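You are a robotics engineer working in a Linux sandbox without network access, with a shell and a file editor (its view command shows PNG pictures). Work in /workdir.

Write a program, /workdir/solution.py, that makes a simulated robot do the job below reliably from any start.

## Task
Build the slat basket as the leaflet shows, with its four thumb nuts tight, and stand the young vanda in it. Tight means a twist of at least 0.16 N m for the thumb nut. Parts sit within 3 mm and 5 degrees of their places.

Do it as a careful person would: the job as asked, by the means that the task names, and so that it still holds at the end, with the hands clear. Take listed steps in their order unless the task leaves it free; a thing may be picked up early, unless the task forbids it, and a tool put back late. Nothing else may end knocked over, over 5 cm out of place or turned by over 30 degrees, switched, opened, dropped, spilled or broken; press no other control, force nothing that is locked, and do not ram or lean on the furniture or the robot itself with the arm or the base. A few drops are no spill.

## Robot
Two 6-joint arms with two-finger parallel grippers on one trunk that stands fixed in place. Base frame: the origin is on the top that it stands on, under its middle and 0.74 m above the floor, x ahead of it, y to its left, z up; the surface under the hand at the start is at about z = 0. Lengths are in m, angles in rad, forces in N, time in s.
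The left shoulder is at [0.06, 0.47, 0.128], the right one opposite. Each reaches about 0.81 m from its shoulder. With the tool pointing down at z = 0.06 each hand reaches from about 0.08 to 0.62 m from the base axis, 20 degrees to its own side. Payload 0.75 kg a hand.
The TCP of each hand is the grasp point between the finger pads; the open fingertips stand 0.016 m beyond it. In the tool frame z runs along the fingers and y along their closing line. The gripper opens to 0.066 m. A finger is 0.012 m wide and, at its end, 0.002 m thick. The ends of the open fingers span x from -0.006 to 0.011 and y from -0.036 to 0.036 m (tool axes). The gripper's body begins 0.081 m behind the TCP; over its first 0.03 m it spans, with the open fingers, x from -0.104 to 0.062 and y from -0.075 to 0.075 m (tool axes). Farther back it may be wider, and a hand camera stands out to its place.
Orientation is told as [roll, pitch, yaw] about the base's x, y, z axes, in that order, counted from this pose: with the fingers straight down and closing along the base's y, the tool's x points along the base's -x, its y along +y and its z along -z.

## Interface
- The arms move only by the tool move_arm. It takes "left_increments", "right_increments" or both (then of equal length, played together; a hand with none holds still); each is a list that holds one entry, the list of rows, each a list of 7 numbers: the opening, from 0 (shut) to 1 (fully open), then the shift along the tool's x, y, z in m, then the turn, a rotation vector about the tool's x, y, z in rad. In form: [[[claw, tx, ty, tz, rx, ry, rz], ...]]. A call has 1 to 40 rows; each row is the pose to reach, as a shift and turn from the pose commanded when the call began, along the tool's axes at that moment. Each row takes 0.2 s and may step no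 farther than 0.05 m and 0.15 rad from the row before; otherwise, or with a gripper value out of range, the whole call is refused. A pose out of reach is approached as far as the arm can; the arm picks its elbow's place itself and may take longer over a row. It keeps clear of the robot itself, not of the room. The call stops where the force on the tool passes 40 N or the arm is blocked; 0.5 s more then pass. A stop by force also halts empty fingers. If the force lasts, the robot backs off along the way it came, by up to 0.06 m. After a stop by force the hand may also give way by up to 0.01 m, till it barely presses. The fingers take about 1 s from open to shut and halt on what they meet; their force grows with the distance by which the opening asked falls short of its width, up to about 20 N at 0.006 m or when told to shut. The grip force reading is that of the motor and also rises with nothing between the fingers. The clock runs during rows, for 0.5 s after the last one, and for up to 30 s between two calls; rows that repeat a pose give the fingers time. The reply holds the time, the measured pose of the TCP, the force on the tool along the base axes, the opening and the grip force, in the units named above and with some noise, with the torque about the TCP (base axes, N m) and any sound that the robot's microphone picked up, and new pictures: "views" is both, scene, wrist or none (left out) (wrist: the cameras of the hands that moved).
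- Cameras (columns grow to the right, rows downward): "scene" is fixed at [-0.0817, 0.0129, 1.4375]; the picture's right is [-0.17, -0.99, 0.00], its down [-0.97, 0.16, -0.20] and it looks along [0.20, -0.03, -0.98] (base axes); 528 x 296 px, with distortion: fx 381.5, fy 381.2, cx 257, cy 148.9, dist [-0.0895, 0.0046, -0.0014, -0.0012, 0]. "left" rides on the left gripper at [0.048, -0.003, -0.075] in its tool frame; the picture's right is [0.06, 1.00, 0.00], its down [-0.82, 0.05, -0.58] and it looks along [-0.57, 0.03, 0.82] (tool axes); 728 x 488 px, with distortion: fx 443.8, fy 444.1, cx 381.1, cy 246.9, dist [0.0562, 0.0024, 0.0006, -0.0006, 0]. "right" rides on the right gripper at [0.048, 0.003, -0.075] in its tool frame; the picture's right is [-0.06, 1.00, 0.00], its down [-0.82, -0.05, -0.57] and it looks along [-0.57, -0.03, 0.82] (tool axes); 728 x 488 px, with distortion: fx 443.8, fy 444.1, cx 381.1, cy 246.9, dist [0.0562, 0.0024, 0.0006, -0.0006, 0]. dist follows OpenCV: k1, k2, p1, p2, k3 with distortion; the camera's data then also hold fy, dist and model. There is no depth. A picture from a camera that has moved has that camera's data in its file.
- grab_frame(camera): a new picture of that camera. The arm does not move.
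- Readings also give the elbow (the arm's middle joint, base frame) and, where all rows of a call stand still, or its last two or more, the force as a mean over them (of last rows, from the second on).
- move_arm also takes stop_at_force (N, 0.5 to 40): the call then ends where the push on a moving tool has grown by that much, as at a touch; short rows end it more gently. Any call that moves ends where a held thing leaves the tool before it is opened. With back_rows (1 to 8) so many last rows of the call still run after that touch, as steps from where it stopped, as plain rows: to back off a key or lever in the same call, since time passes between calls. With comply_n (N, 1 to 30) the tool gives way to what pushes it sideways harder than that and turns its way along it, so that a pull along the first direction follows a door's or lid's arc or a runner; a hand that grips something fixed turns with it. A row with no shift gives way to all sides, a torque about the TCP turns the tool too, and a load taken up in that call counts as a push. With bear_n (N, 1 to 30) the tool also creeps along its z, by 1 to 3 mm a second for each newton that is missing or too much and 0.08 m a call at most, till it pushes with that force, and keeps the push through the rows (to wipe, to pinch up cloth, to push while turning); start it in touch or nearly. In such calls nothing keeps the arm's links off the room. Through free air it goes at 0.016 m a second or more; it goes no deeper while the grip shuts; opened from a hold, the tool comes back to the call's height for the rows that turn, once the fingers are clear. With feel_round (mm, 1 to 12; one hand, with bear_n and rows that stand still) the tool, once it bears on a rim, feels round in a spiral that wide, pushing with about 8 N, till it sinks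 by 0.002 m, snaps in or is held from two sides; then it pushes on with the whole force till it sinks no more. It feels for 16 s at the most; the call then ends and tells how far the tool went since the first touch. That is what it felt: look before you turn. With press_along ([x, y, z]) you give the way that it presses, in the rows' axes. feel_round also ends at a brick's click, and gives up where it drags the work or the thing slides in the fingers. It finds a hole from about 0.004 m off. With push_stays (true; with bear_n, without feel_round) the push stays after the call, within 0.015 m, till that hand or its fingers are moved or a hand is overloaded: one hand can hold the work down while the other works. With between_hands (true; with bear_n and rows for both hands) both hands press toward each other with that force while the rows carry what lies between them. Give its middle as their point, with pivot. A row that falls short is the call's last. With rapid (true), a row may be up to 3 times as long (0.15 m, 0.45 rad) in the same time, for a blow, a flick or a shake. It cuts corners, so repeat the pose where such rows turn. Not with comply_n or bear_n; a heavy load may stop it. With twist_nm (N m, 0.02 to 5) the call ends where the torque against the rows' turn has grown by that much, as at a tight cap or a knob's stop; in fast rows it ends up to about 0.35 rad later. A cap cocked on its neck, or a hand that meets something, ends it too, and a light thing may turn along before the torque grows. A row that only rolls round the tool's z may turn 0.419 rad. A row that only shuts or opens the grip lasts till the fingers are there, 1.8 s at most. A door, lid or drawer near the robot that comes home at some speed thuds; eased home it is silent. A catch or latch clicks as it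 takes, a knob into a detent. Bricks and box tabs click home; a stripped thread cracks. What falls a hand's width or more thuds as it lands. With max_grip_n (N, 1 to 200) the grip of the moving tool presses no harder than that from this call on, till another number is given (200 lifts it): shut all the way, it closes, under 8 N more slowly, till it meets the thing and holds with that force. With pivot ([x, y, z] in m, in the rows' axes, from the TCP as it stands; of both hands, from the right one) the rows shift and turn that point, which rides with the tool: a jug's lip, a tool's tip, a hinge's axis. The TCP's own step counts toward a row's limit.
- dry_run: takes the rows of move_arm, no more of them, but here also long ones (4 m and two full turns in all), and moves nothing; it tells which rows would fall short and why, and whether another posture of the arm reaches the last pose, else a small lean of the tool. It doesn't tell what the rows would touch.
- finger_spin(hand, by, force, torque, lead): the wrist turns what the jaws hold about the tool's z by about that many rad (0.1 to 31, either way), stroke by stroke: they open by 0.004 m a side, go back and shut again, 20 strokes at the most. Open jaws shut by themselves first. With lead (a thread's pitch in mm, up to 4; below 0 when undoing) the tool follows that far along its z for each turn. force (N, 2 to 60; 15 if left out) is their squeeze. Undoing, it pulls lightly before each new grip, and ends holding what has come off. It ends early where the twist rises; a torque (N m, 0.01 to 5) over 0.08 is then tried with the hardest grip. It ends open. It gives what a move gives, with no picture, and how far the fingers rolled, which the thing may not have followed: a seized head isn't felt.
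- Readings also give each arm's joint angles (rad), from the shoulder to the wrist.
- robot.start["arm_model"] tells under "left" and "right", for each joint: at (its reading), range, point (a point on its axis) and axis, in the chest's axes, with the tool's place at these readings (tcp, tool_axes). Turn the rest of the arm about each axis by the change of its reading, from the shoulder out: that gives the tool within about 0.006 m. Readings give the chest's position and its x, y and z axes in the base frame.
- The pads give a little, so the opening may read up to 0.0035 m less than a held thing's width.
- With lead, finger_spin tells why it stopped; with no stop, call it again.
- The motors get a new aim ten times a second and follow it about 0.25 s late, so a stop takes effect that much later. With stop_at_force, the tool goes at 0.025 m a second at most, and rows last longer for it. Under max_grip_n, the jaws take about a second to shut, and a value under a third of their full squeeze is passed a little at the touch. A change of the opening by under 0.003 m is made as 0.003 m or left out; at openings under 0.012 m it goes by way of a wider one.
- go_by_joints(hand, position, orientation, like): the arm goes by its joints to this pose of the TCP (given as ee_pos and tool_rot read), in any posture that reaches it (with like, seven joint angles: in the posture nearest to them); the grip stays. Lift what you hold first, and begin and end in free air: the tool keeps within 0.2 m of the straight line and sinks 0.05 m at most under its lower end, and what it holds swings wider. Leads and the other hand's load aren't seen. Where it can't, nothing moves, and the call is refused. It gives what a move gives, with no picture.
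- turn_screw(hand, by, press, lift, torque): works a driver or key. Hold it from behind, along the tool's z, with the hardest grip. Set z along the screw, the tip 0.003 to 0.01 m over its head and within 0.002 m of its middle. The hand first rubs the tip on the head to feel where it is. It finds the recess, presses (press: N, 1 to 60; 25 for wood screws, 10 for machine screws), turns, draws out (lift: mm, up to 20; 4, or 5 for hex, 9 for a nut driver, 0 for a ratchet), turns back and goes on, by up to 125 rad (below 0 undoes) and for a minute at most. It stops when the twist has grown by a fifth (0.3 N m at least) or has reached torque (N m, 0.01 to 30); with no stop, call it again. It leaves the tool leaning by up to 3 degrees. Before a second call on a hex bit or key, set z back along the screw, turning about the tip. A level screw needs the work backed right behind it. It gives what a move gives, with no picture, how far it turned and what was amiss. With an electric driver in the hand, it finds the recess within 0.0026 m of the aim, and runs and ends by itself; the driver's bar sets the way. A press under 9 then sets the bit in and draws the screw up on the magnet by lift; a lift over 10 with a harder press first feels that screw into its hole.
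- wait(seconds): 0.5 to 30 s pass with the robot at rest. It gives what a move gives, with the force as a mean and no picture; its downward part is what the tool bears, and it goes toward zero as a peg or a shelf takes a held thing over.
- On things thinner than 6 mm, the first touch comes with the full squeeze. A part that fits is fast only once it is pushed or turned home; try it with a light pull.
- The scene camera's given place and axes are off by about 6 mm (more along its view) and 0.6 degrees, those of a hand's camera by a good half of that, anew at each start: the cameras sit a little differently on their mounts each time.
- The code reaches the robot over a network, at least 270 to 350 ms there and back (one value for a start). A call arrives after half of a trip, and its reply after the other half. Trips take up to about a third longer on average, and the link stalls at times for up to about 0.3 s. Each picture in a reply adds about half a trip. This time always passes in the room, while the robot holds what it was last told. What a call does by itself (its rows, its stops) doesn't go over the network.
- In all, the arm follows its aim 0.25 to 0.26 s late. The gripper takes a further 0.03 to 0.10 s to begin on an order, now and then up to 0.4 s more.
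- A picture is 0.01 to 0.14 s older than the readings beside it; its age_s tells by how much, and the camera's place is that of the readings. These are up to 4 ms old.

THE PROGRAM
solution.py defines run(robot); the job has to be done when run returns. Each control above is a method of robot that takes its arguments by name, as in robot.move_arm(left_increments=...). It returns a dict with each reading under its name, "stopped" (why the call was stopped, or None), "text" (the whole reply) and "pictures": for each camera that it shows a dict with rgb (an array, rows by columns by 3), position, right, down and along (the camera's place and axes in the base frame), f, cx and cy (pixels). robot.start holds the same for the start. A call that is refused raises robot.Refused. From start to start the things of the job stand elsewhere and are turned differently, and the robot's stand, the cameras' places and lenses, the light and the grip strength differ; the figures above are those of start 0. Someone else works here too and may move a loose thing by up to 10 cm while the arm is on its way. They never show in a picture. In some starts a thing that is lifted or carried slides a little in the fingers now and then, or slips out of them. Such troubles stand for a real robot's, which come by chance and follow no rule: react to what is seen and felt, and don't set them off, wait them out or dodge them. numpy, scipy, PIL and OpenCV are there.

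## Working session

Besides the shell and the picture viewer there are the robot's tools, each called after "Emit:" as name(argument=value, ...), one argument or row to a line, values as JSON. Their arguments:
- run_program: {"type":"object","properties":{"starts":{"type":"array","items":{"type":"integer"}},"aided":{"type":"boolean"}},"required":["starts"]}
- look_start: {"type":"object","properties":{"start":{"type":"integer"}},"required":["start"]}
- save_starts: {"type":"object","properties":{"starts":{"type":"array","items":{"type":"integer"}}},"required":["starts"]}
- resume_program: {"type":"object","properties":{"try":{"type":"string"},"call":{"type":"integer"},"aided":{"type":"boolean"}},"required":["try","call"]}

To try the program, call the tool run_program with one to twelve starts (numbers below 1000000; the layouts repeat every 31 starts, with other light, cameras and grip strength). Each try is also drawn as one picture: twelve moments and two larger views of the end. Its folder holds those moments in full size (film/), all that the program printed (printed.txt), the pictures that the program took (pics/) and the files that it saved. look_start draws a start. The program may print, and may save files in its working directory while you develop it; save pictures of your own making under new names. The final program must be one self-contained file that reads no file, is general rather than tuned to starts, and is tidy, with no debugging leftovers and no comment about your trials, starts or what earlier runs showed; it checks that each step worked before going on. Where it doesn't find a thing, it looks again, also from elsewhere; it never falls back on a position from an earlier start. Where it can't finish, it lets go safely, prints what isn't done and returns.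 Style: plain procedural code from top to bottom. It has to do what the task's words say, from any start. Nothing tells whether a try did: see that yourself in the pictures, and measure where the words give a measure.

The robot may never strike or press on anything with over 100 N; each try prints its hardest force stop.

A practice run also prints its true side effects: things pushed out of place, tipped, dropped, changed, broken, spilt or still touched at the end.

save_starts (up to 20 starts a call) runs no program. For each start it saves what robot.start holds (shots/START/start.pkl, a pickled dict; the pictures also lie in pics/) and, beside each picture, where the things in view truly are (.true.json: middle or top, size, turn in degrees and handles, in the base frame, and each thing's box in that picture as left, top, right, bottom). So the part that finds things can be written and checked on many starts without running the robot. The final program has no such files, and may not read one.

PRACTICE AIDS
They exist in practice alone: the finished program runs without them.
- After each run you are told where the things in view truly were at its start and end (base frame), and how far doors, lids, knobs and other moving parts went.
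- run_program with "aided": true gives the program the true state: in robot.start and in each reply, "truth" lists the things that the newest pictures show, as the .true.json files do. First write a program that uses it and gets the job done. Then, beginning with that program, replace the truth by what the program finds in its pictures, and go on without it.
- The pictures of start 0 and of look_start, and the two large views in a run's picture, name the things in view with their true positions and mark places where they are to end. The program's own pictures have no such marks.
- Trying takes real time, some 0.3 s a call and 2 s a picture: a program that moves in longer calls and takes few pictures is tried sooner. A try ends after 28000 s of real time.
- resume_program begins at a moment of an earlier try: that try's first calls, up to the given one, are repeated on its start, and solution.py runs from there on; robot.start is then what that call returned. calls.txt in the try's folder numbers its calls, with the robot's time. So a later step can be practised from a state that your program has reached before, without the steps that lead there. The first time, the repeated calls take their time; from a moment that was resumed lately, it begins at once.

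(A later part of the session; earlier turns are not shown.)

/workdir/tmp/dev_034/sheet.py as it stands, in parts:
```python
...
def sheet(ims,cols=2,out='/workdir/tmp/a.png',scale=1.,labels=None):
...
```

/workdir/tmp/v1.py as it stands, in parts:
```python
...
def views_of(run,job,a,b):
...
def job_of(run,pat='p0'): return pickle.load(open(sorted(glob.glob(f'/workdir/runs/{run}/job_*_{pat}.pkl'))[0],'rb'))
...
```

```bash
cd /workdir && grep -n -E "cornered|^[0-9]+ [0-9]+s (move|PLAN|LOST|slide|put aside)" runs/034_start83/dbg.txt | cut -c1-170 | tail -40; awk '/CHECKPOINT p17/{f=1} f' runs/034_start75/dbg.txt | grep -v "  centre" | cut -c1-170 | head -150
```

```text
14:29 131s cornered dark 7 [ 557.5 -225. ]
15:29 131s move None
16:29 131s cornered nut 15 [492.9 -22.2]
17:29 131s move ('right', 'nut', 15, np.float64(1.153336273116976), array([100.,  20.]), array([ 1.5,  0. , 20.3]), array([ 0.3,  0. , -1. ]))
24:41 164s PLAN dark 0 left 12 1.55 grip [-24.    0.   19.4] axis [  5.    0.  -99.9] drop 4.00
26:43 174s PLAN dark 0 left 17 1.55 grip [-24.    0.   19.4] axis [  5.    0.  -99.9] drop 4.00
47:59 211s PLAN dark 1 right 6 1.03 grip [-24.    0.   19.4] axis [  5.    0.  -99.9] drop 4.00
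71:78 259s cornered dark 7 [ 556.8 -224.9]
72:78 259s move None
73:78 259s PLAN pale 2 right 2 0.56 grip [-24.    0.   19.1] axis [ -5.    0.  -99.9] drop 4.00
96:95 298s PLAN pale 3 left 11 1.06 grip [-24.    0.   19.1] axis [ -5.    0.  -99.9] drop 4.00
129:119 360s cornered dark 7 [ 556.7 -225.1]
130:119 360s move None
131:119 360s PLAN pale 4 left 13 0.80 grip [-24.    0.   19.4] axis [  5.    0.  -99.9] drop 0.00
165:142 407s PLAN pale 5 right 5 0.00 grip [-24.    0.   19.1] axis [ -5.    0.  -99.9] drop 0.00
211:174 474s cornered dark 7 [ 556.8 -225.2]
212:174 474s move None
213:174 474s PLAN dark 6 left 21 3.05 grip [-24.    0.   20.6] axis [ 24.7   0.  -96.9] drop 0
235:192 528s move None
236:192 528s move ('right', 'vanda', 19, np.float64(3.321328140740553), array([ 315.1, -235.5]), array([  2.,   0., 138.]), array([ 0.,  0., -1.]))
244:208 577s move ('right', 'dark', 7, np.float64(0.1242698083286189), array([160., -80.]), array([-24. ,   0. ,  19.1]), array([-0.,  0., -1.]))
251:220 609s PLAN dark 7 left 23 1.05 grip [-24.    0.   19.1] axis [ -5.    0.  -99.9] drop 0
275:239 656s PLAN pale 8 left 14 0.92 grip [-24.    0.   19.4] axis [  5.    0.  -99.9] drop 0
299:257 694s PLAN pale 9 right 4 0.00 grip [-24.    0.   19.1] axis [ -5.    0.  -99.9] drop 0
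324:276 737s PLAN pale 10 right 3 0.50 grip [-24.    0.   19.1] axis [ -5.    0.  -99.9] drop 0
343:292 777s PLAN pale 11 left 18 0.90 grip [-24.    0.   19.1] axis [ -5.    0.  -99.9] drop 0
367:310 821s slide [-10.  -5.]
371:320 841s PLAN strap 12 right 1 0.96 grip [-24.    0.   16.1] axis [-14.9   0.  -98.9] drop 0
405:345 893s PLAN strap 13 left 10 1.46 grip [-24.    0.   16.1] axis [-14.9   0.  -98.9] drop 0
439:370 948s PLAN nut 14 left 20 2.00 grip [ 1.5  0.  18.5] axis [   0.    0. -100.] drop 0.00
481:430 1131s PLAN nut 15 left 16 1.23 grip [ 1.5  0.  18.5] axis [   0.    0. -100.] drop 0.00
536:492 1313s PLAN nut 16 right 9 0.00 grip [ 1.5  0.  18.5] axis [   0.    0. -100.] drop 0.00
615:565 1514s move None
617:566 1518s move None
619:567 1520s move None
491 1255s CHECKPOINT p17 cpu 38 real 3598 [  0.6 -12.4  -9.7  -1.    0.9  -2.1] [ 2.6 12.5  7.4  3.3  3.8  3.1] [ -0.4 -13.5 -12.4  -0.3   3.9   2.3] [2.5 6.  9.3 1.7 2.7
491 1255s move ('left', 'nut', 13, np.float64(5.268890264381713), array([180.,   0.]), array([ 1.5,  0. , 17.2]), array([-0.5,  0. , -0.9]))
492 1259s STOPPED out of reach M [19. 24.  5.] lead [  8.3  10.9   5.4   5.4 -18.9  -4. ] 0.02 ["left hand out of reach, approached as far as the arm can: row 14 (row 14:
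496 1265s take left nut 13 True [   0.1    0.1 -264.2]
499 1271s lowered [-0.2  0.4 -0.6]
500 1272s gripped 20.90
501 1274s STOPPED stopped in row 5 (left hand): the held thing left the tool; the commanded pose is now the measured one M [17.  6. -3.] lead [ -1.4 -24.6 -16.4  -2.3  18
503 1276s LOST nut 0.00 [142.1 357.9  59.7]
504 1280s look round [142.1 357.9] 1 []
504 1280s move ('left', 'nut', 21, np.float64(9.317370762117374), array([180.,  20.]), array([ 1.5,  0. , 17.2]), array([-0.5,  0. , -0.9]))
505 1284s take left nut 21 True [  0.6  -0.6 280. ]
508 1290s lowered [ 0.4  0.2 -0.4]
509 1291s gripped 20.90
510 1293s held 47 0.94 [ 1.5 -0.2  0.8  0.4  0.4 -0. ] 1
511 1298s held 47 0.91 [ 0.5 -0.1  0.   0.2  0.4 -0. ] 1
514 1303s lowered [ 0.7 -0.1  0.6]
516 1306s PLAN nut 17 left 22 1.00 grip [ 1.5  0.  18.5] axis [   0.    0. -100.] drop 0.00
517 1309s take left nut 22 True [   0.3   -0.5 -138.2]
520 1315s lowered [ 0.2 -0.6  2. ]
521 1316s gripped 20.50
522 1318s held 43 0.95 [-0.1  0.1  0.1  0.1  0.4 -0. ] 1
523 1321s STOPPED stopped in row 6 (left hand): the held thing left the tool; the commanded pose is now the measured one M [ -9. -17.   2.] lead [ 73.7  -1.4  -7.2 -16.1 
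525 1323s LOST nut 0.00 [271.5 103.9 150.2]
526 1326s basket fit 1303 0.76 [  0.2  -0.2  -0.6 -11.2   0.1  -5.5]
529 1340s look round [271.5 103.9] 3 []
529 1340s PLAN nut 17 left 23 2.50 grip [ 1.5  0.  18.5] axis [   0.    0. -100.] drop 0.00
531 1350s take left nut 23 True [-1.1 -0.3  9.9]
534 1355s lowered [-0.5  0.7 -1.5]
535 1357s gripped 21.30
536 1359s held 46 0.83 [-0.4  0.1 -2.1  2.5  4.   5.4] 1
537 1362s held 46 0.80 [ 0.   0.  -0.1  2.8  4.8  5.4] 1
537 1362s basket fit 428 0.76 [ 0.1  0.4 -0.3 -5.7 -1.2 -2.1]
537 1362s   aim [-1.4 -0.5] [0.  0.4]
538 1364s     change [ 0.   0.   0.   6.7 -1.7  0. ] got [-0.5 -1.   1.   9.6  4.2  2.6]
538 1364s   aim [-0.5  1.6] [-0.3 -0.2]
539 1366s     change [ 0.   0.   0.  -2.  -7.2  0. ] got [ 1.6 -0.3 -1.3 -6.9 -2.   3. ]
539 1366s   aim [-0.7  0.5] [-0.   0.2]
540 1367s     change [ 0.   0.   0.   1.6 -3.6  0. ] got [  0.2  -1.    1.5   5.8 -12.5   1.5]
540 1367s   aim [ 1.6 -0.7] [-0.7  0.6]
541 1368s     change [ 0.  -0.   0.  -4.5  7.   0. ] got [ 0.2  0.4 -1.2 -5.3  8.8  0.9]
541 1368s   aim [-0.1  0. ] [-0.2  0.3]
542 1370s   sink 22.52 got 22.69 lead [  3.6  -1.8 -11.   -4.4   3.1   5.8] [-4.4  5.  -0.3]
543 1371s held 46 0.74 [ 0.  -0.  -0.1  1.   0.4 -4. ] 1
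543 1371s basket fit 376 0.74 [-0.5  0.8 -0.3 -4.4 -0.9 -5.4]
543 1371s engage -7.44 [-0.2 -0.2] [-3.7  4.8 -0.3]
544 1374s press plan right 3.43 1 spot [ 60. -60. 112.] axis [-0.1  0.9 -0.5] gap 15.90
548 1384s lowered [-0.4  0.1  2.5]
549 1386s pressed lever [   0.  -672.  -426.6  125.3   -3.9    0. ] cmd [  0.   37.3  23.7 -35.7   7.6   0. ] got [  0.2   3.   -0.3   1.7   3.5 -12.7] F [2.  1.3 5.3] [ 
556 1397s stroke False 6.00 [-2.8 -3.5] w 20.50 F [-3.  -1.  18.6]
560 1405s stroke False 6.00 [-2.7 -2.6] w 20.50 F [-1.5 -1.  19.4]
563 1410s stroke False 6.00 [-4.7 -4.6] w 20.50 F [-1.  -0.8 18.9]
566 1416s stroke False 6.00 [-4.7 -2.6] w 20.50 F [-2.5 -1.5 19.2]
569 1421s stroke False 6.00 [-4.2 -0.4] w 20.50 F [-5.  -4.1 19.4]
572 1426s stroke False 6.00 [-3.5 -4.2] w 20.50 F [-2.5 -3.1 18.9]
576 1434s stroke False 6.00 [-1.6 -0.4] w 20.50 F [-2.5 -3.2 19.5]
579 1440s stroke False 6.00 [-4.5 -1.5] w 20.50 F [-3.1 -2.1 19. ]
582 1446s stroke False 6.00 [-4.2 -6.3] w 20.50 F [-1.4 -1.2 19.5]
585 1452s stroke False 6.00 [-4.9 -2.3] w 20.50 F [-1.3 -1.  19.6]
588 1457s stroke False 6.00 [-3.1 -2.1] w 20.50 F [-0.2 -0.8 18.8]
591 1463s stroke False 6.00 [-6.1 -2.7] w 20.50 F [-1.  -2.3 19.6]
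594 1468s stroke False 6.00 [-3.5 -3.2] w 20.50 F [-0.5 -1.4 19.8]
597 1473s stroke False 6.00 [-1.5 -4.2] w 20.50 F [-0.3 -1.4 19.5]
600 1479s stroke False 6.00 [-1.3 -0.4] w 20.50 F [ 0.1 -0.8 19.6]
603 1485s stroke False 6.00 [-1.  -5.2] w 20.50 F [-0.5 -0.9 20.1]
607 1492s stroke False 6.00 [-3.6 -6.5] w 20.50 F [-1.2 -1.5 19. ]
610 1497s stroke False 6.00 [-2.8 -5.6] w 20.50 F [-0.6 -1.1 20.2]
613 1503s stroke False 6.00 [-4.7 -3.1] w 20.50 F [-1.  -1.3 19.5]
616 1509s stroke False 6.00 [-2.7 -5.1] w 20.50 F [-0.2 -1.  19.1]
619 1515s stroke False 6.00 [-2.4 -3. ] w 20.50 F [-0.7 -1.4 20.1]
622 1520s stroke False 6.00 [-5. -4.] w 20.50 F [-0.9 -0.5 20. ]
625 1526s stroke False 6.00 [-6.3 -4.8] w 20.50 F [-0.8 -0.1 19.9]
628 1531s stroke False 6.00 [-2.1 -4.2] w 20.50 F [-1.8 -0.4 20.3]
631 1536s stroke False 6.00 [-5.6 -4.2] w 20.50 F [-0.6 -1.1 20.1]
634 1542s stroke False 6.00 [-3.4 -3.1] w 20.50 F [-1.7 -0.2 19.1]
637 1548s stroke False 6.00 [-3.2 -4.9] w 20.50 F [-1.2 -1.3 19.7]
640 1554s stroke False 6.00 [-2.2 -5.5] w 20.50 F [-0.5 -0.8 19.3]
643 1560s stroke False 6.00 [-5.  -7.3] w 20.50 F [-0.8 -1.3 20.3]
646 1565s stroke False 6.00 [-6.6 -4.9] w 20.50 F [-1.  -0.1 19.1]
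649 1570s stroke False 6.00 [-1.2 -7.5] w 20.50 F [-0.6 -0.2 18.8]
652 1576s stroke False 6.00 [-3.7 -5.7] w 20.50 F [-0.6 -0.5 20.6]
655 1582s stroke False 6.00 [-5.8 -6.3] w 20.50 F [-0.4 -0.4 20.3]
658 1587s stroke False 6.00 [-5.2 -4.3] w 20.50 F [-1.4 -0.8 20. ]
661 1593s stroke False 6.00 [-8.6 -8.1] w 20.50 F [-0.4 -0.5 20.3]
664 1598s stroke False 6.00 [-3.2 -3.8] w 20.50 F [-0.4 -1.3 20.1]
665 1600s basket followed [ 0.1 -0.1] 0.21
670 1614s basket fit 1240 0.80 [ 0.8  0.3 -1.2 -3.3 -2.7  3.9]
670 1614s verify 64 0.81 [-0.7 -0.  -1.3 -0.  -0.4  0. ] base [357.6 170.2 -35.8]
670 1614s NUT False [-0.7 -0.  -1.3]
674 1621s lowered [0.1 0.2 0.3]
675 1622s press plan right 3.20 1 spot [ 60. -60. 112.] axis [-0.3  0.8 -0.5] gap 19.47
679 1632s lowered [0.5 0.9 2.6]
680 1634s pressed lever [   0.  -670.5 -395.8  157.6  -38.1    0. ] cmd [  0.   58.   24.2 -50.   19.6   0. ] got [-1.9  3.3 -7.5 -7.7 14.1  2.9] F [14.3 14.9  1.8] [-2. 
685 1642s stroke False 6.00 [-6.3 -5.9] w 21.70 F [-2.3 -0.7 18.9]
688 1647s stroke False 6.00 [-3.8 -5.3] w 22.00 F [-5.9 -4.5 18.9]
691 1653s stroke False 6.00 [ -5.3 -10.1] w 22.00 F [-2.9 -2.6 18.5]
694 1659s stroke False 6.00 [-6.2 -6.4] w 20.50 F [-3.9 -2.3 18.8]
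698 1666s stroke False 6.00 [-6.4 -1.8] w 20.50 F [-3.  -1.9 19.4]
701 1671s stroke False 6.00 [-4.3 -2.8] w 20.50 F [-2.6 -1.6 19.4]
705 1678s stroke False 6.00 [-5.3 -6.4] w 20.50 F [-1.2 -1.  18.5]
708 1684s stroke False 6.00 [-3.7 -2.8] w 20.50 F [-2.1 -0.4 19.8]
712 1691s stroke False 6.00 [-8.7 -8.4] w 20.50 F [-0.7  0.  19.8]
715 1697s stroke False 6.00 [-8.2 -5.4] w 20.50 F [-0.3 -0.5 19.8]
718 1702s stroke False 6.00 [-8.5 -9.2] w 20.50 F [-0.9 -1.  19.3]
721 1708s stroke False 6.00 [-4.9 -6.9] w 20.50 F [-2.  -0.5 19.9]
724 1714s stroke False 6.00 [-8.3 -3.8] w 20.50 F [-0.8 -0.7 18.8]
727 1719s stroke False 6.00 [-4.5 -8.5] w 20.50 F [-0.8 -0.4 19.7]
730 1725s stroke False 6.00 [-10.1  -7.9] w 20.50 F [-1.2 -0.3 19.8]
733 1731s stroke False 6.00 [-8.1 -3.1] w 20.50 F [-0.4  0.1 19.9]
736 1737s stroke False 6.00 [-8.3 -8.6] w 20.50 F [-1.6 -0.9 19.3]
739 1742s stroke False 6.00 [-9.9 -5.5] w 20.50 F [-0.6  0.1 19.8]
742 1748s stroke False 6.00 [ -7.4 -12.5] w 20.50 F [-0.8 -0.6 19.4]
745 1754s stroke False 6.00 [-7.3 -2.7] w 20.50 F [-1.3 -0.4 20.2]
748 1759s stroke False 6.00 [-8.1 -5.8] w 20.50 F [-2.5  0.3 19.2]
751 1765s stroke False 6.00 [-9.3 -6.4] w 20.50 F [-0.5 -1.1 19.6]
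754 1771s stroke False 6.00 [-10.3  -9.8] w 20.50 F [-0.5  0.1 19.6]
757 1776s stroke False 6.00 [ -5.7 -11.5] w 20.50 F [-1.4 -0.5 20.7]
760 1782s stroke False 6.00 [-7.5 -6.3] w 20.50 F [-1.7 -0.7 19.4]
763 1787s stroke False 6.00 [-9.9 -5.5] w 20.50 F [-0.7 -0.9 19.5]
766 1792s stroke False 6.00 [ -5.8 -10. ] w 20.50 F [-0.5 -1.2 19.5]
769 1798s stroke False 6.00 [-7.3 -7. ] w 20.50 F [-0.7 -1.  18.8]
772 1804s stroke False 6.00 [-9.2 -4. ] w 20.50 F [-0.7 -0.5 19.5]
775 1810s stroke False 6.00 [-6.6 -9.9] w 20.50 F [-1.1 -0.9 20.4]
778 1815s stroke False 6.00 [-12.8  -5.9] w 20.50 F [-1.2 -1.1 20.7]
781 1821s stroke False 6.00 [-8.3 -5.4] w 20.50 F [-0.6 -1.  20.1]
784 1826s stroke False 6.00 [-9.7 -5.5] w 20.50 F [-2.  -1.  20.6]
787 1832s stroke False 6.00 [ -7.7 -12.6] w 20.50 F [-2.2 -1.  20. ]
790 1838s stroke False 6.00 [-10.7  -9. ] w 20.50 F [-0.9 -0.4 19.6]
793 1843s stroke False 6.00 [-7.9 -8. ] w 20.50 F [-1.5 -0.6 20.1]
794 1845s basket followed [ 0.2 -0. ] -0.81
799 1857s basket fit 1218 0.73 [-0.9 -1.5 -0.2 -8.2  0.2 -9.9]
799 1857s verify 61 0.87 [ 0.2  0.9 -2.3 -0.4  0.2  0. ] base [357.1 168.9 -59.8]
799 1857s NUT False [ 0.2  0.9 -2.3]
803 1864s lowered [-0.5 -0.4  0.8]
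804 1866s press plan right 2.77 3 spot [ 60. -60. 112.] axis [-0.2  0.8 -0.6] gap 19.59
808 1876s lowered [-0.1  0.8  2.5]
809 1877s pressed lever [   0.  -670.1 -407.2  141.4  -46.4    0. ] cmd [  0.   44.7  27.1 -50.1  23.6   0. ] got [ 0.4 -1.9  9.9  2.3  0.1 -7.2] F [2.5 3.8 6.3] [-0.7  2
816 1889s stroke False 6.00 [-9.  -7.9] w 20.50 F [-1.6 -0.1 22.6]
819 1895s stroke False 6.00 [-8.  -6.1] w 20.50 F [ 0.2  0.5 22. ]
822 1901s stroke False 6.00 [-12.7  -6.3] w 20.50 F [-0.9  0.7 22.2]
823 1903s Traceback (most recent call last):
  File "solution.py", line 4, in run
    try: exp.run(robot)
         ~~~~~~~^^^^^^^
  File "/workdir/dev/exp.py", line 22, in run
    robot=Rec(robot); dbg.S['robot']=robot; m_job.run(robot)
                                            ~~~~~~~~~^^^^^^^
  File "/workdir/dev/m_job.py", line 134, in run
    build(job)
    ~~~~~^^^^^
  File "/workdir/dev/m_job.py", line 121, in build
```

View /workdir/runs/034_start83/film.png

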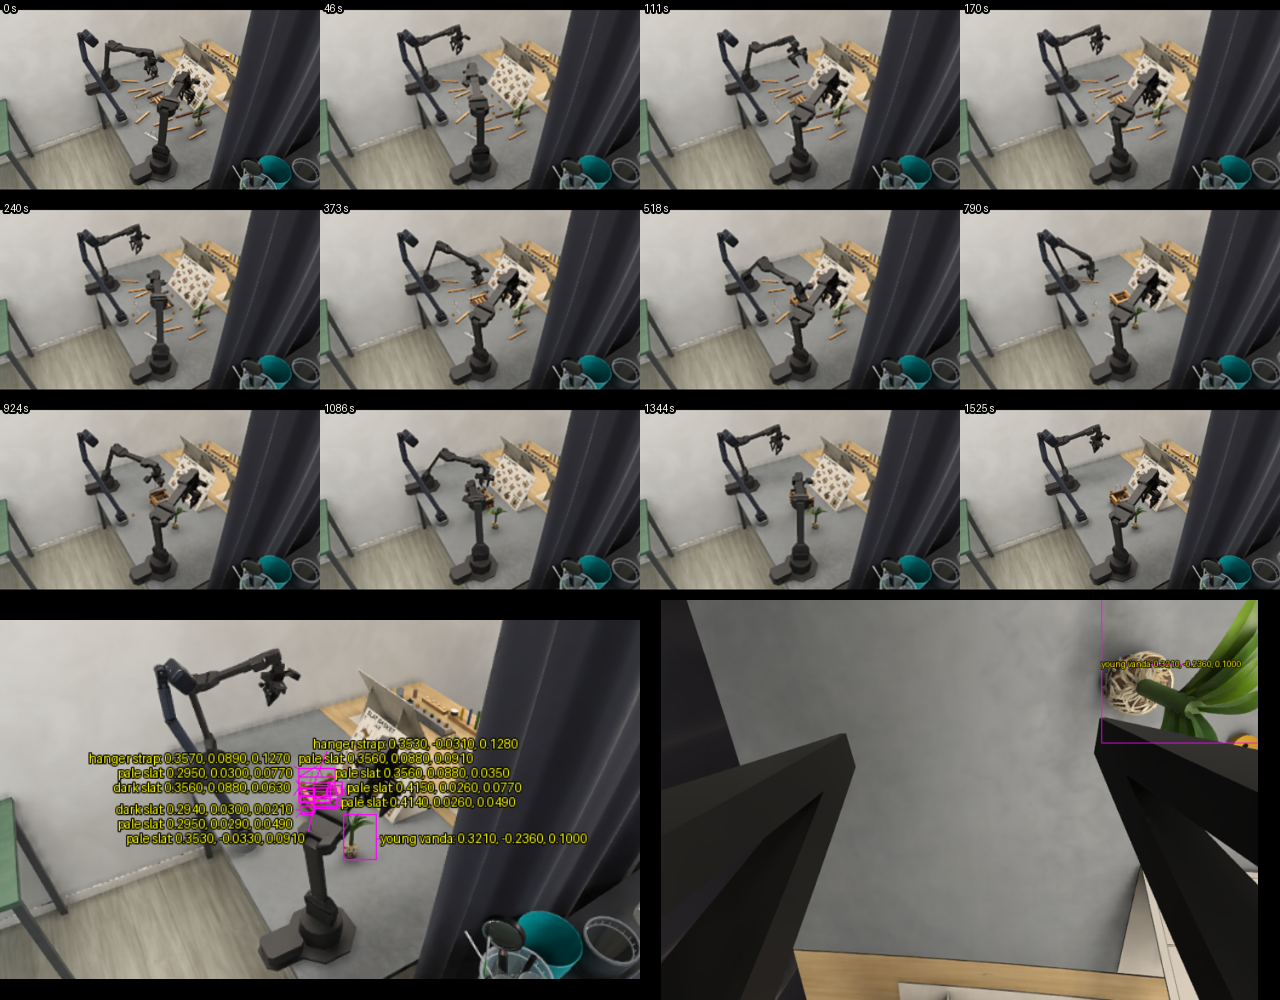

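```bash
cd /workdir && cat dev/ds.py; ls runs/034_start75 | grep -E "_0?5(0[3-9]|1[0-9]|2[0-9]|3[0-9]|4[0-9])" | tr '\n' ' '; awk '/CHECKPOINT p17/{f=1} f' runs/034_start75/dbg.txt | grep "  centre" | head -8; cat dev/m_shape.py
```

```text
# sheet of debug pictures: ds.py run out pattern...
import sys,glob,cv2; sys.path.insert(0,'/workdir/dev')
from sheet import sheet
fs=[f for p in sys.argv[3:] for f in sorted(glob.glob(f'/workdir/runs/{sys.argv[1]}/dbg_*{p}*.jpg'))]
ims=[cv2.imread(f)[...,::-1].copy() for f in fs]
sheet(ims,2 if len(ims)<=4 else 3,f'/workdir/tmp/{sys.argv[2]}.png',labels=[f.split('dbg_')[1][:-4] for f in fs],scale=1 if len(ims)<=4 else .7)
dbg_0510_held.jpg dbg_0511_held.jpg dbg_0522_held.jpg dbg_0526_basket.jpg dbg_0536_held.jpg dbg_0537_basket.jpg dbg_0537_held.jpg dbg_0543_basket.jpg dbg_0543_held.jpg 550 1387s   centre [-0.7  0.6  6.2] 0.81 nut [-59.7 -60.1  98. ] z 124.15
552 1390s   centre [-0.9  0.2  5.2] 0.81 nut [-59.8 -60.1  98.1] z 123.32
554 1393s   centre [-0.4  0.4  0. ] 0.78 nut [-59.6 -60.   98. ] z 118.08
557 1399s   centre [-1.8  0.9  0.3] 0.77 nut [-59.4 -60.1  98. ] z 118.28
561 1407s   centre [-1.   0.4  0.9] 0.73 nut [-59.3 -60.   98. ] z 118.94
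564 1412s   centre [-0.5 -0.   1.1] 0.73 nut [-59.2 -60.2  98.1] z 119.23
567 1418s   centre [-0.7  0.5  1.4] 0.73 nut [-59.2 -60.4  98. ] z 119.36
570 1423s   centre [-0.4 -0.2  1.4] 0.80 nut [-59.3 -60.1  98.1] z 119.54
from m_edge import *

# ---------------------------------------------------------------- the kit

PITCH = .06            # half the distance between two rods
SLAT_TALL, STRAP_TALL, NUT_TALL, ROD_TOP, FLOOR_TOP = .014, .0025, .012, .111, .028
HOOP = np.array([[-28, 0, 2.5], [-18.2, 0, 50], [-11.5, 0, 57.5], [11.5, 0, 57.5], [18.2, 0, 50], [28, 0, 2.5]]) / 1000
CORNERS = np.array([[-1, -1], [-1, 1], [1, -1], [1, 1]]) * PITCH

SLAT = (joined([box_shape((0, 0, .0073), (.075, .008, .0067))]
               + [ring_shape((x, 0, z), r, 16) for x in (-PITCH, PITCH) for z, r in ((.0127, .003), (SLAT_TALL, .0043))])[0],
        np.array([[0, 0, .0066, .075, .008, .0062]]))
STRAP = joined([box_shape((0, 0, .0015), (.075, .008, .001))] + [ring_shape((x, 0, .0024), .0032, 16) for x in (-PITCH, PITCH)]
               + [rod_shape(HOOP[k], HOOP[k + 1], .0018) for k in (0, 2, 4)] + [(np.zeros((0, 13)), np.array([[0, 0, .056, .017, .0018, .003]]))])
NUT = (joined([ring_shape((0, 0, NUT_TALL), .0113, 48), ring_shape((0, 0, NUT_TALL), .0025, 16)])[0], np.array([[0, 0, .0058, .0085, .0085, .0058]]))
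BASE = joined([box_shape((0, y, .0073), (.07475, .00787, .0065)) for y in (-PITCH, PITCH)]
              + [box_shape((x, 0, .021), (.00787, .07475, .0064)) for x in (-.029, 0, .029)]
              + [part for x, y in CORNERS for part in (rod_shape((x, y, .016), (x, y, .095), .00218), rod_shape((x, y, .097), (x, y, .11), .00236),
                                                       ring_shape((x, y, ROD_TOP), .00145, 8))])
LEAVES = np.array([[78, 5, 139, 108, 149], [-70, -9, 147, 115, 156], [62, -5, 154, 122, 159], [-54, 1, 163, 128, 168],     # tip, then the
                   [45, 4, 168, 135, 170], [-36, 0, 181, 142, 180], [27, 2, 187, 148, 184], [-19, 1, 196, 152, 189]]) / 1000  # heights of foot and bend
STEM = np.linspace([0, 0, .06], [0, 0, .11], 20)
VANDA = np.vstack([STEM] + [(1 - t) ** 2 * np.array([0, 0, foot]) + 2 * t * (1 - t) * np.array([.4 * x, .4 * y, bend]) + t * t * np.array([x, y, z])
                            for x, y, z, foot, bend in LEAVES for t in np.linspace(.35, .95, 7)])
VANDA_BOXES = np.array([[0, 0, .025, .028, .028, .028], [0, 0, .09, .008, .008, .04], [0, 0, .16, .07, .016, .035]])
SHAPES = {'pale': SLAT, 'dark': SLAT, 'strap': STRAP, 'nut': NUT, 'base': BASE}
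WHOLE_NUT = (joined([part for low, high, r in ((0, .003, .0072), (.003, NUT_TALL, .0113))
                     for part in (ring_shape((0, 0, low), r, 28, -1, 1), rod_shape((0, 0, low), (0, 0, high), r))] + [ring_shape((0, 0, NUT_TALL), .0113, 36, 1, 1)])[0],
             np.array([[0, 0, .0075, .0085, .0085, .0044], [0, 0, .002, .0054, .0054, .002]]))
STRAY_SHAPES = {**SHAPES, 'nut': WHOLE_NUT}

# ---------------------------------------------------------------- the hand as its camera sees it

MOUNT = {'left': twist_pose([.04784, -.00279, -.07441, -.4904, -.462, 1.4594]),
         'right': twist_pose([.04786, .00298, -.07361, -.4693, -.4985, 1.5744])}
FINGER_OUTLINE = {-1: np.array([[17.46, 22.26, -30], [8.65, -.03, 16.75], [-1.38, -.35, 15.81], [-18.28, 4.42, -30]]) / 1000,
                  1: np.array([[17.16, 23.29, -30], [8.41, .46, 17.13], [-1.47, 0, 15.84], [-18.48, 4.83, -30]]) / 1000}
KNUCKLE = np.array([[30.5, 3, -50], [30.5, 32, -50], [-25, 32, -50], [-25, 5, -50]]) / 1000


def on_finger(points, sign, width):
    return (points + [0, width / 2, 0]) * [1, sign, 1]


def finger_shape(width):
    rows = []
    for sign, outline in FINGER_OUTLINE.items():
        points = on_finger(outline, sign, width)
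        rows += [line_rows(a + .08 * (b - a), b - .08 * (b - a), step=.001) for a, b in zip(points, points[1:])]
    return np.vstack(rows), np.zeros((0, 6))


def finger_mask(view, mount, width):
    mask = np.zeros(view.masked.shape, np.uint8)
    for sign, outline in FINGER_OUTLINE.items():
        wedge = np.vstack([outline, outline[[0, 3]] + .4 * (outline[[0, 3]] - outline[[1, 2]])])
        for corners in (wedge, KNUCKLE):
            points = np.vstack([np.linspace(a, b, 8) for a, b in zip(corners, np.roll(corners, 1, 0))])
            pixels = project(view, carry(inverse(mount), on_finger(points, sign, width)))
            cv2.fillConvexPoly(mask, cv2.convexHull(pixels.round().astype(np.int32)), 1)
    return cv2.dilate(mask, np.ones((9, 9), np.uint8)) > 0
```

```bash
cd /workdir && ls runs/034_start75/pics | awk -F_ '$1>=505 && $1<=560' | tr '\n' ' ' | cut -c1-1500; ls runs/034_start75/pics | wc -l; cat tmp/v1.py
```

```text
511_left.json 511_left.png 513_left.json 513_left.png 517_left.json 517_left.png 519_left.json 519_left.png 521_left.json 521_left.png 524_left.json 524_left.png 526_left.json 526_left.png 528_left.json 528_left.png 531_left.json 531_left.png 535_left.json 535_left.png 538_left.json 538_left.png 548_left.json 548_left.png 549_left.json 549_left.png 553_left.json 553_left.png 558_left.json 558_left.png 
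490
import sys,pickle,glob; sys.path.insert(0,'/workdir/dev')
from m_job import *
from sheet import sheet
def views_of(run,job,a,b):
    out=[]
    with open(f'/workdir/runs/{run}/log.pkl','rb') as f:
        for k in range(b+1):
            n,kw,r=pickle.load(f)
            if k>=a:
                for s in SIDES:
                    if s in r.get('pictures',{}): v=hand_view(job,r,s); v.call=k; out.append(v)
    return out
def job_of(run,pat='p0'): return pickle.load(open(sorted(glob.glob(f'/workdir/runs/{run}/job_*_{pat}.pkl'))[0],'rb'))
if __name__=='__main__':
    run='033_start55'; job=job_of(run); V=views_of(run,job,14,27)
    true=flat_pose(.555,-.411,np.radians(-9)); ims=[];lab=[]
    for v in V:
        g=green_votes(job,[v],carry(true,VANDA)); print(v.call,v.side,np.count_nonzero(g),g.sum())
        if np.count_nonzero(g): ims.append(spots_on(v,carry(inverse(camera_of(job,v))@true,VANDA))); lab.append(str(v.call))
    sheet(ims[-6:],3,'/workdir/tmp/a.png',labels=lab[-6:],scale=.6)
    S=[v for v in V if v.call<=24]
    T=find_vanda(job,S); print(T[:3,2:].T*1000)
    print(fit_vanda(job,S,true)[1],fit_vanda(job,S,T,.02)[1])
```

```bash
cd /workdir && cat > tmp/u1.py <<'E'
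import sys; sys.path.insert(0,'/workdir/tmp')
from v1 import *
run='034_start75'; job=job_of(run,'p17'); V=views_of(run,job,505,560)
print([v.call for v in V])
sel=[v for v in V if v.call in (522,525,526,527,528,529,531,536,537,543,550,554)][:12]
sheet([v.rgb for v in sel],3,'/workdir/tmp/a.png',labels=[str(v.call) for v in sel],scale=.7)
E
python3 tmp/u1.py
```

```text
[505, 510, 511, 517, 522, 523, 526, 527, 528, 529, 531, 536, 537, 543, 550, 552, 554, 557]
```

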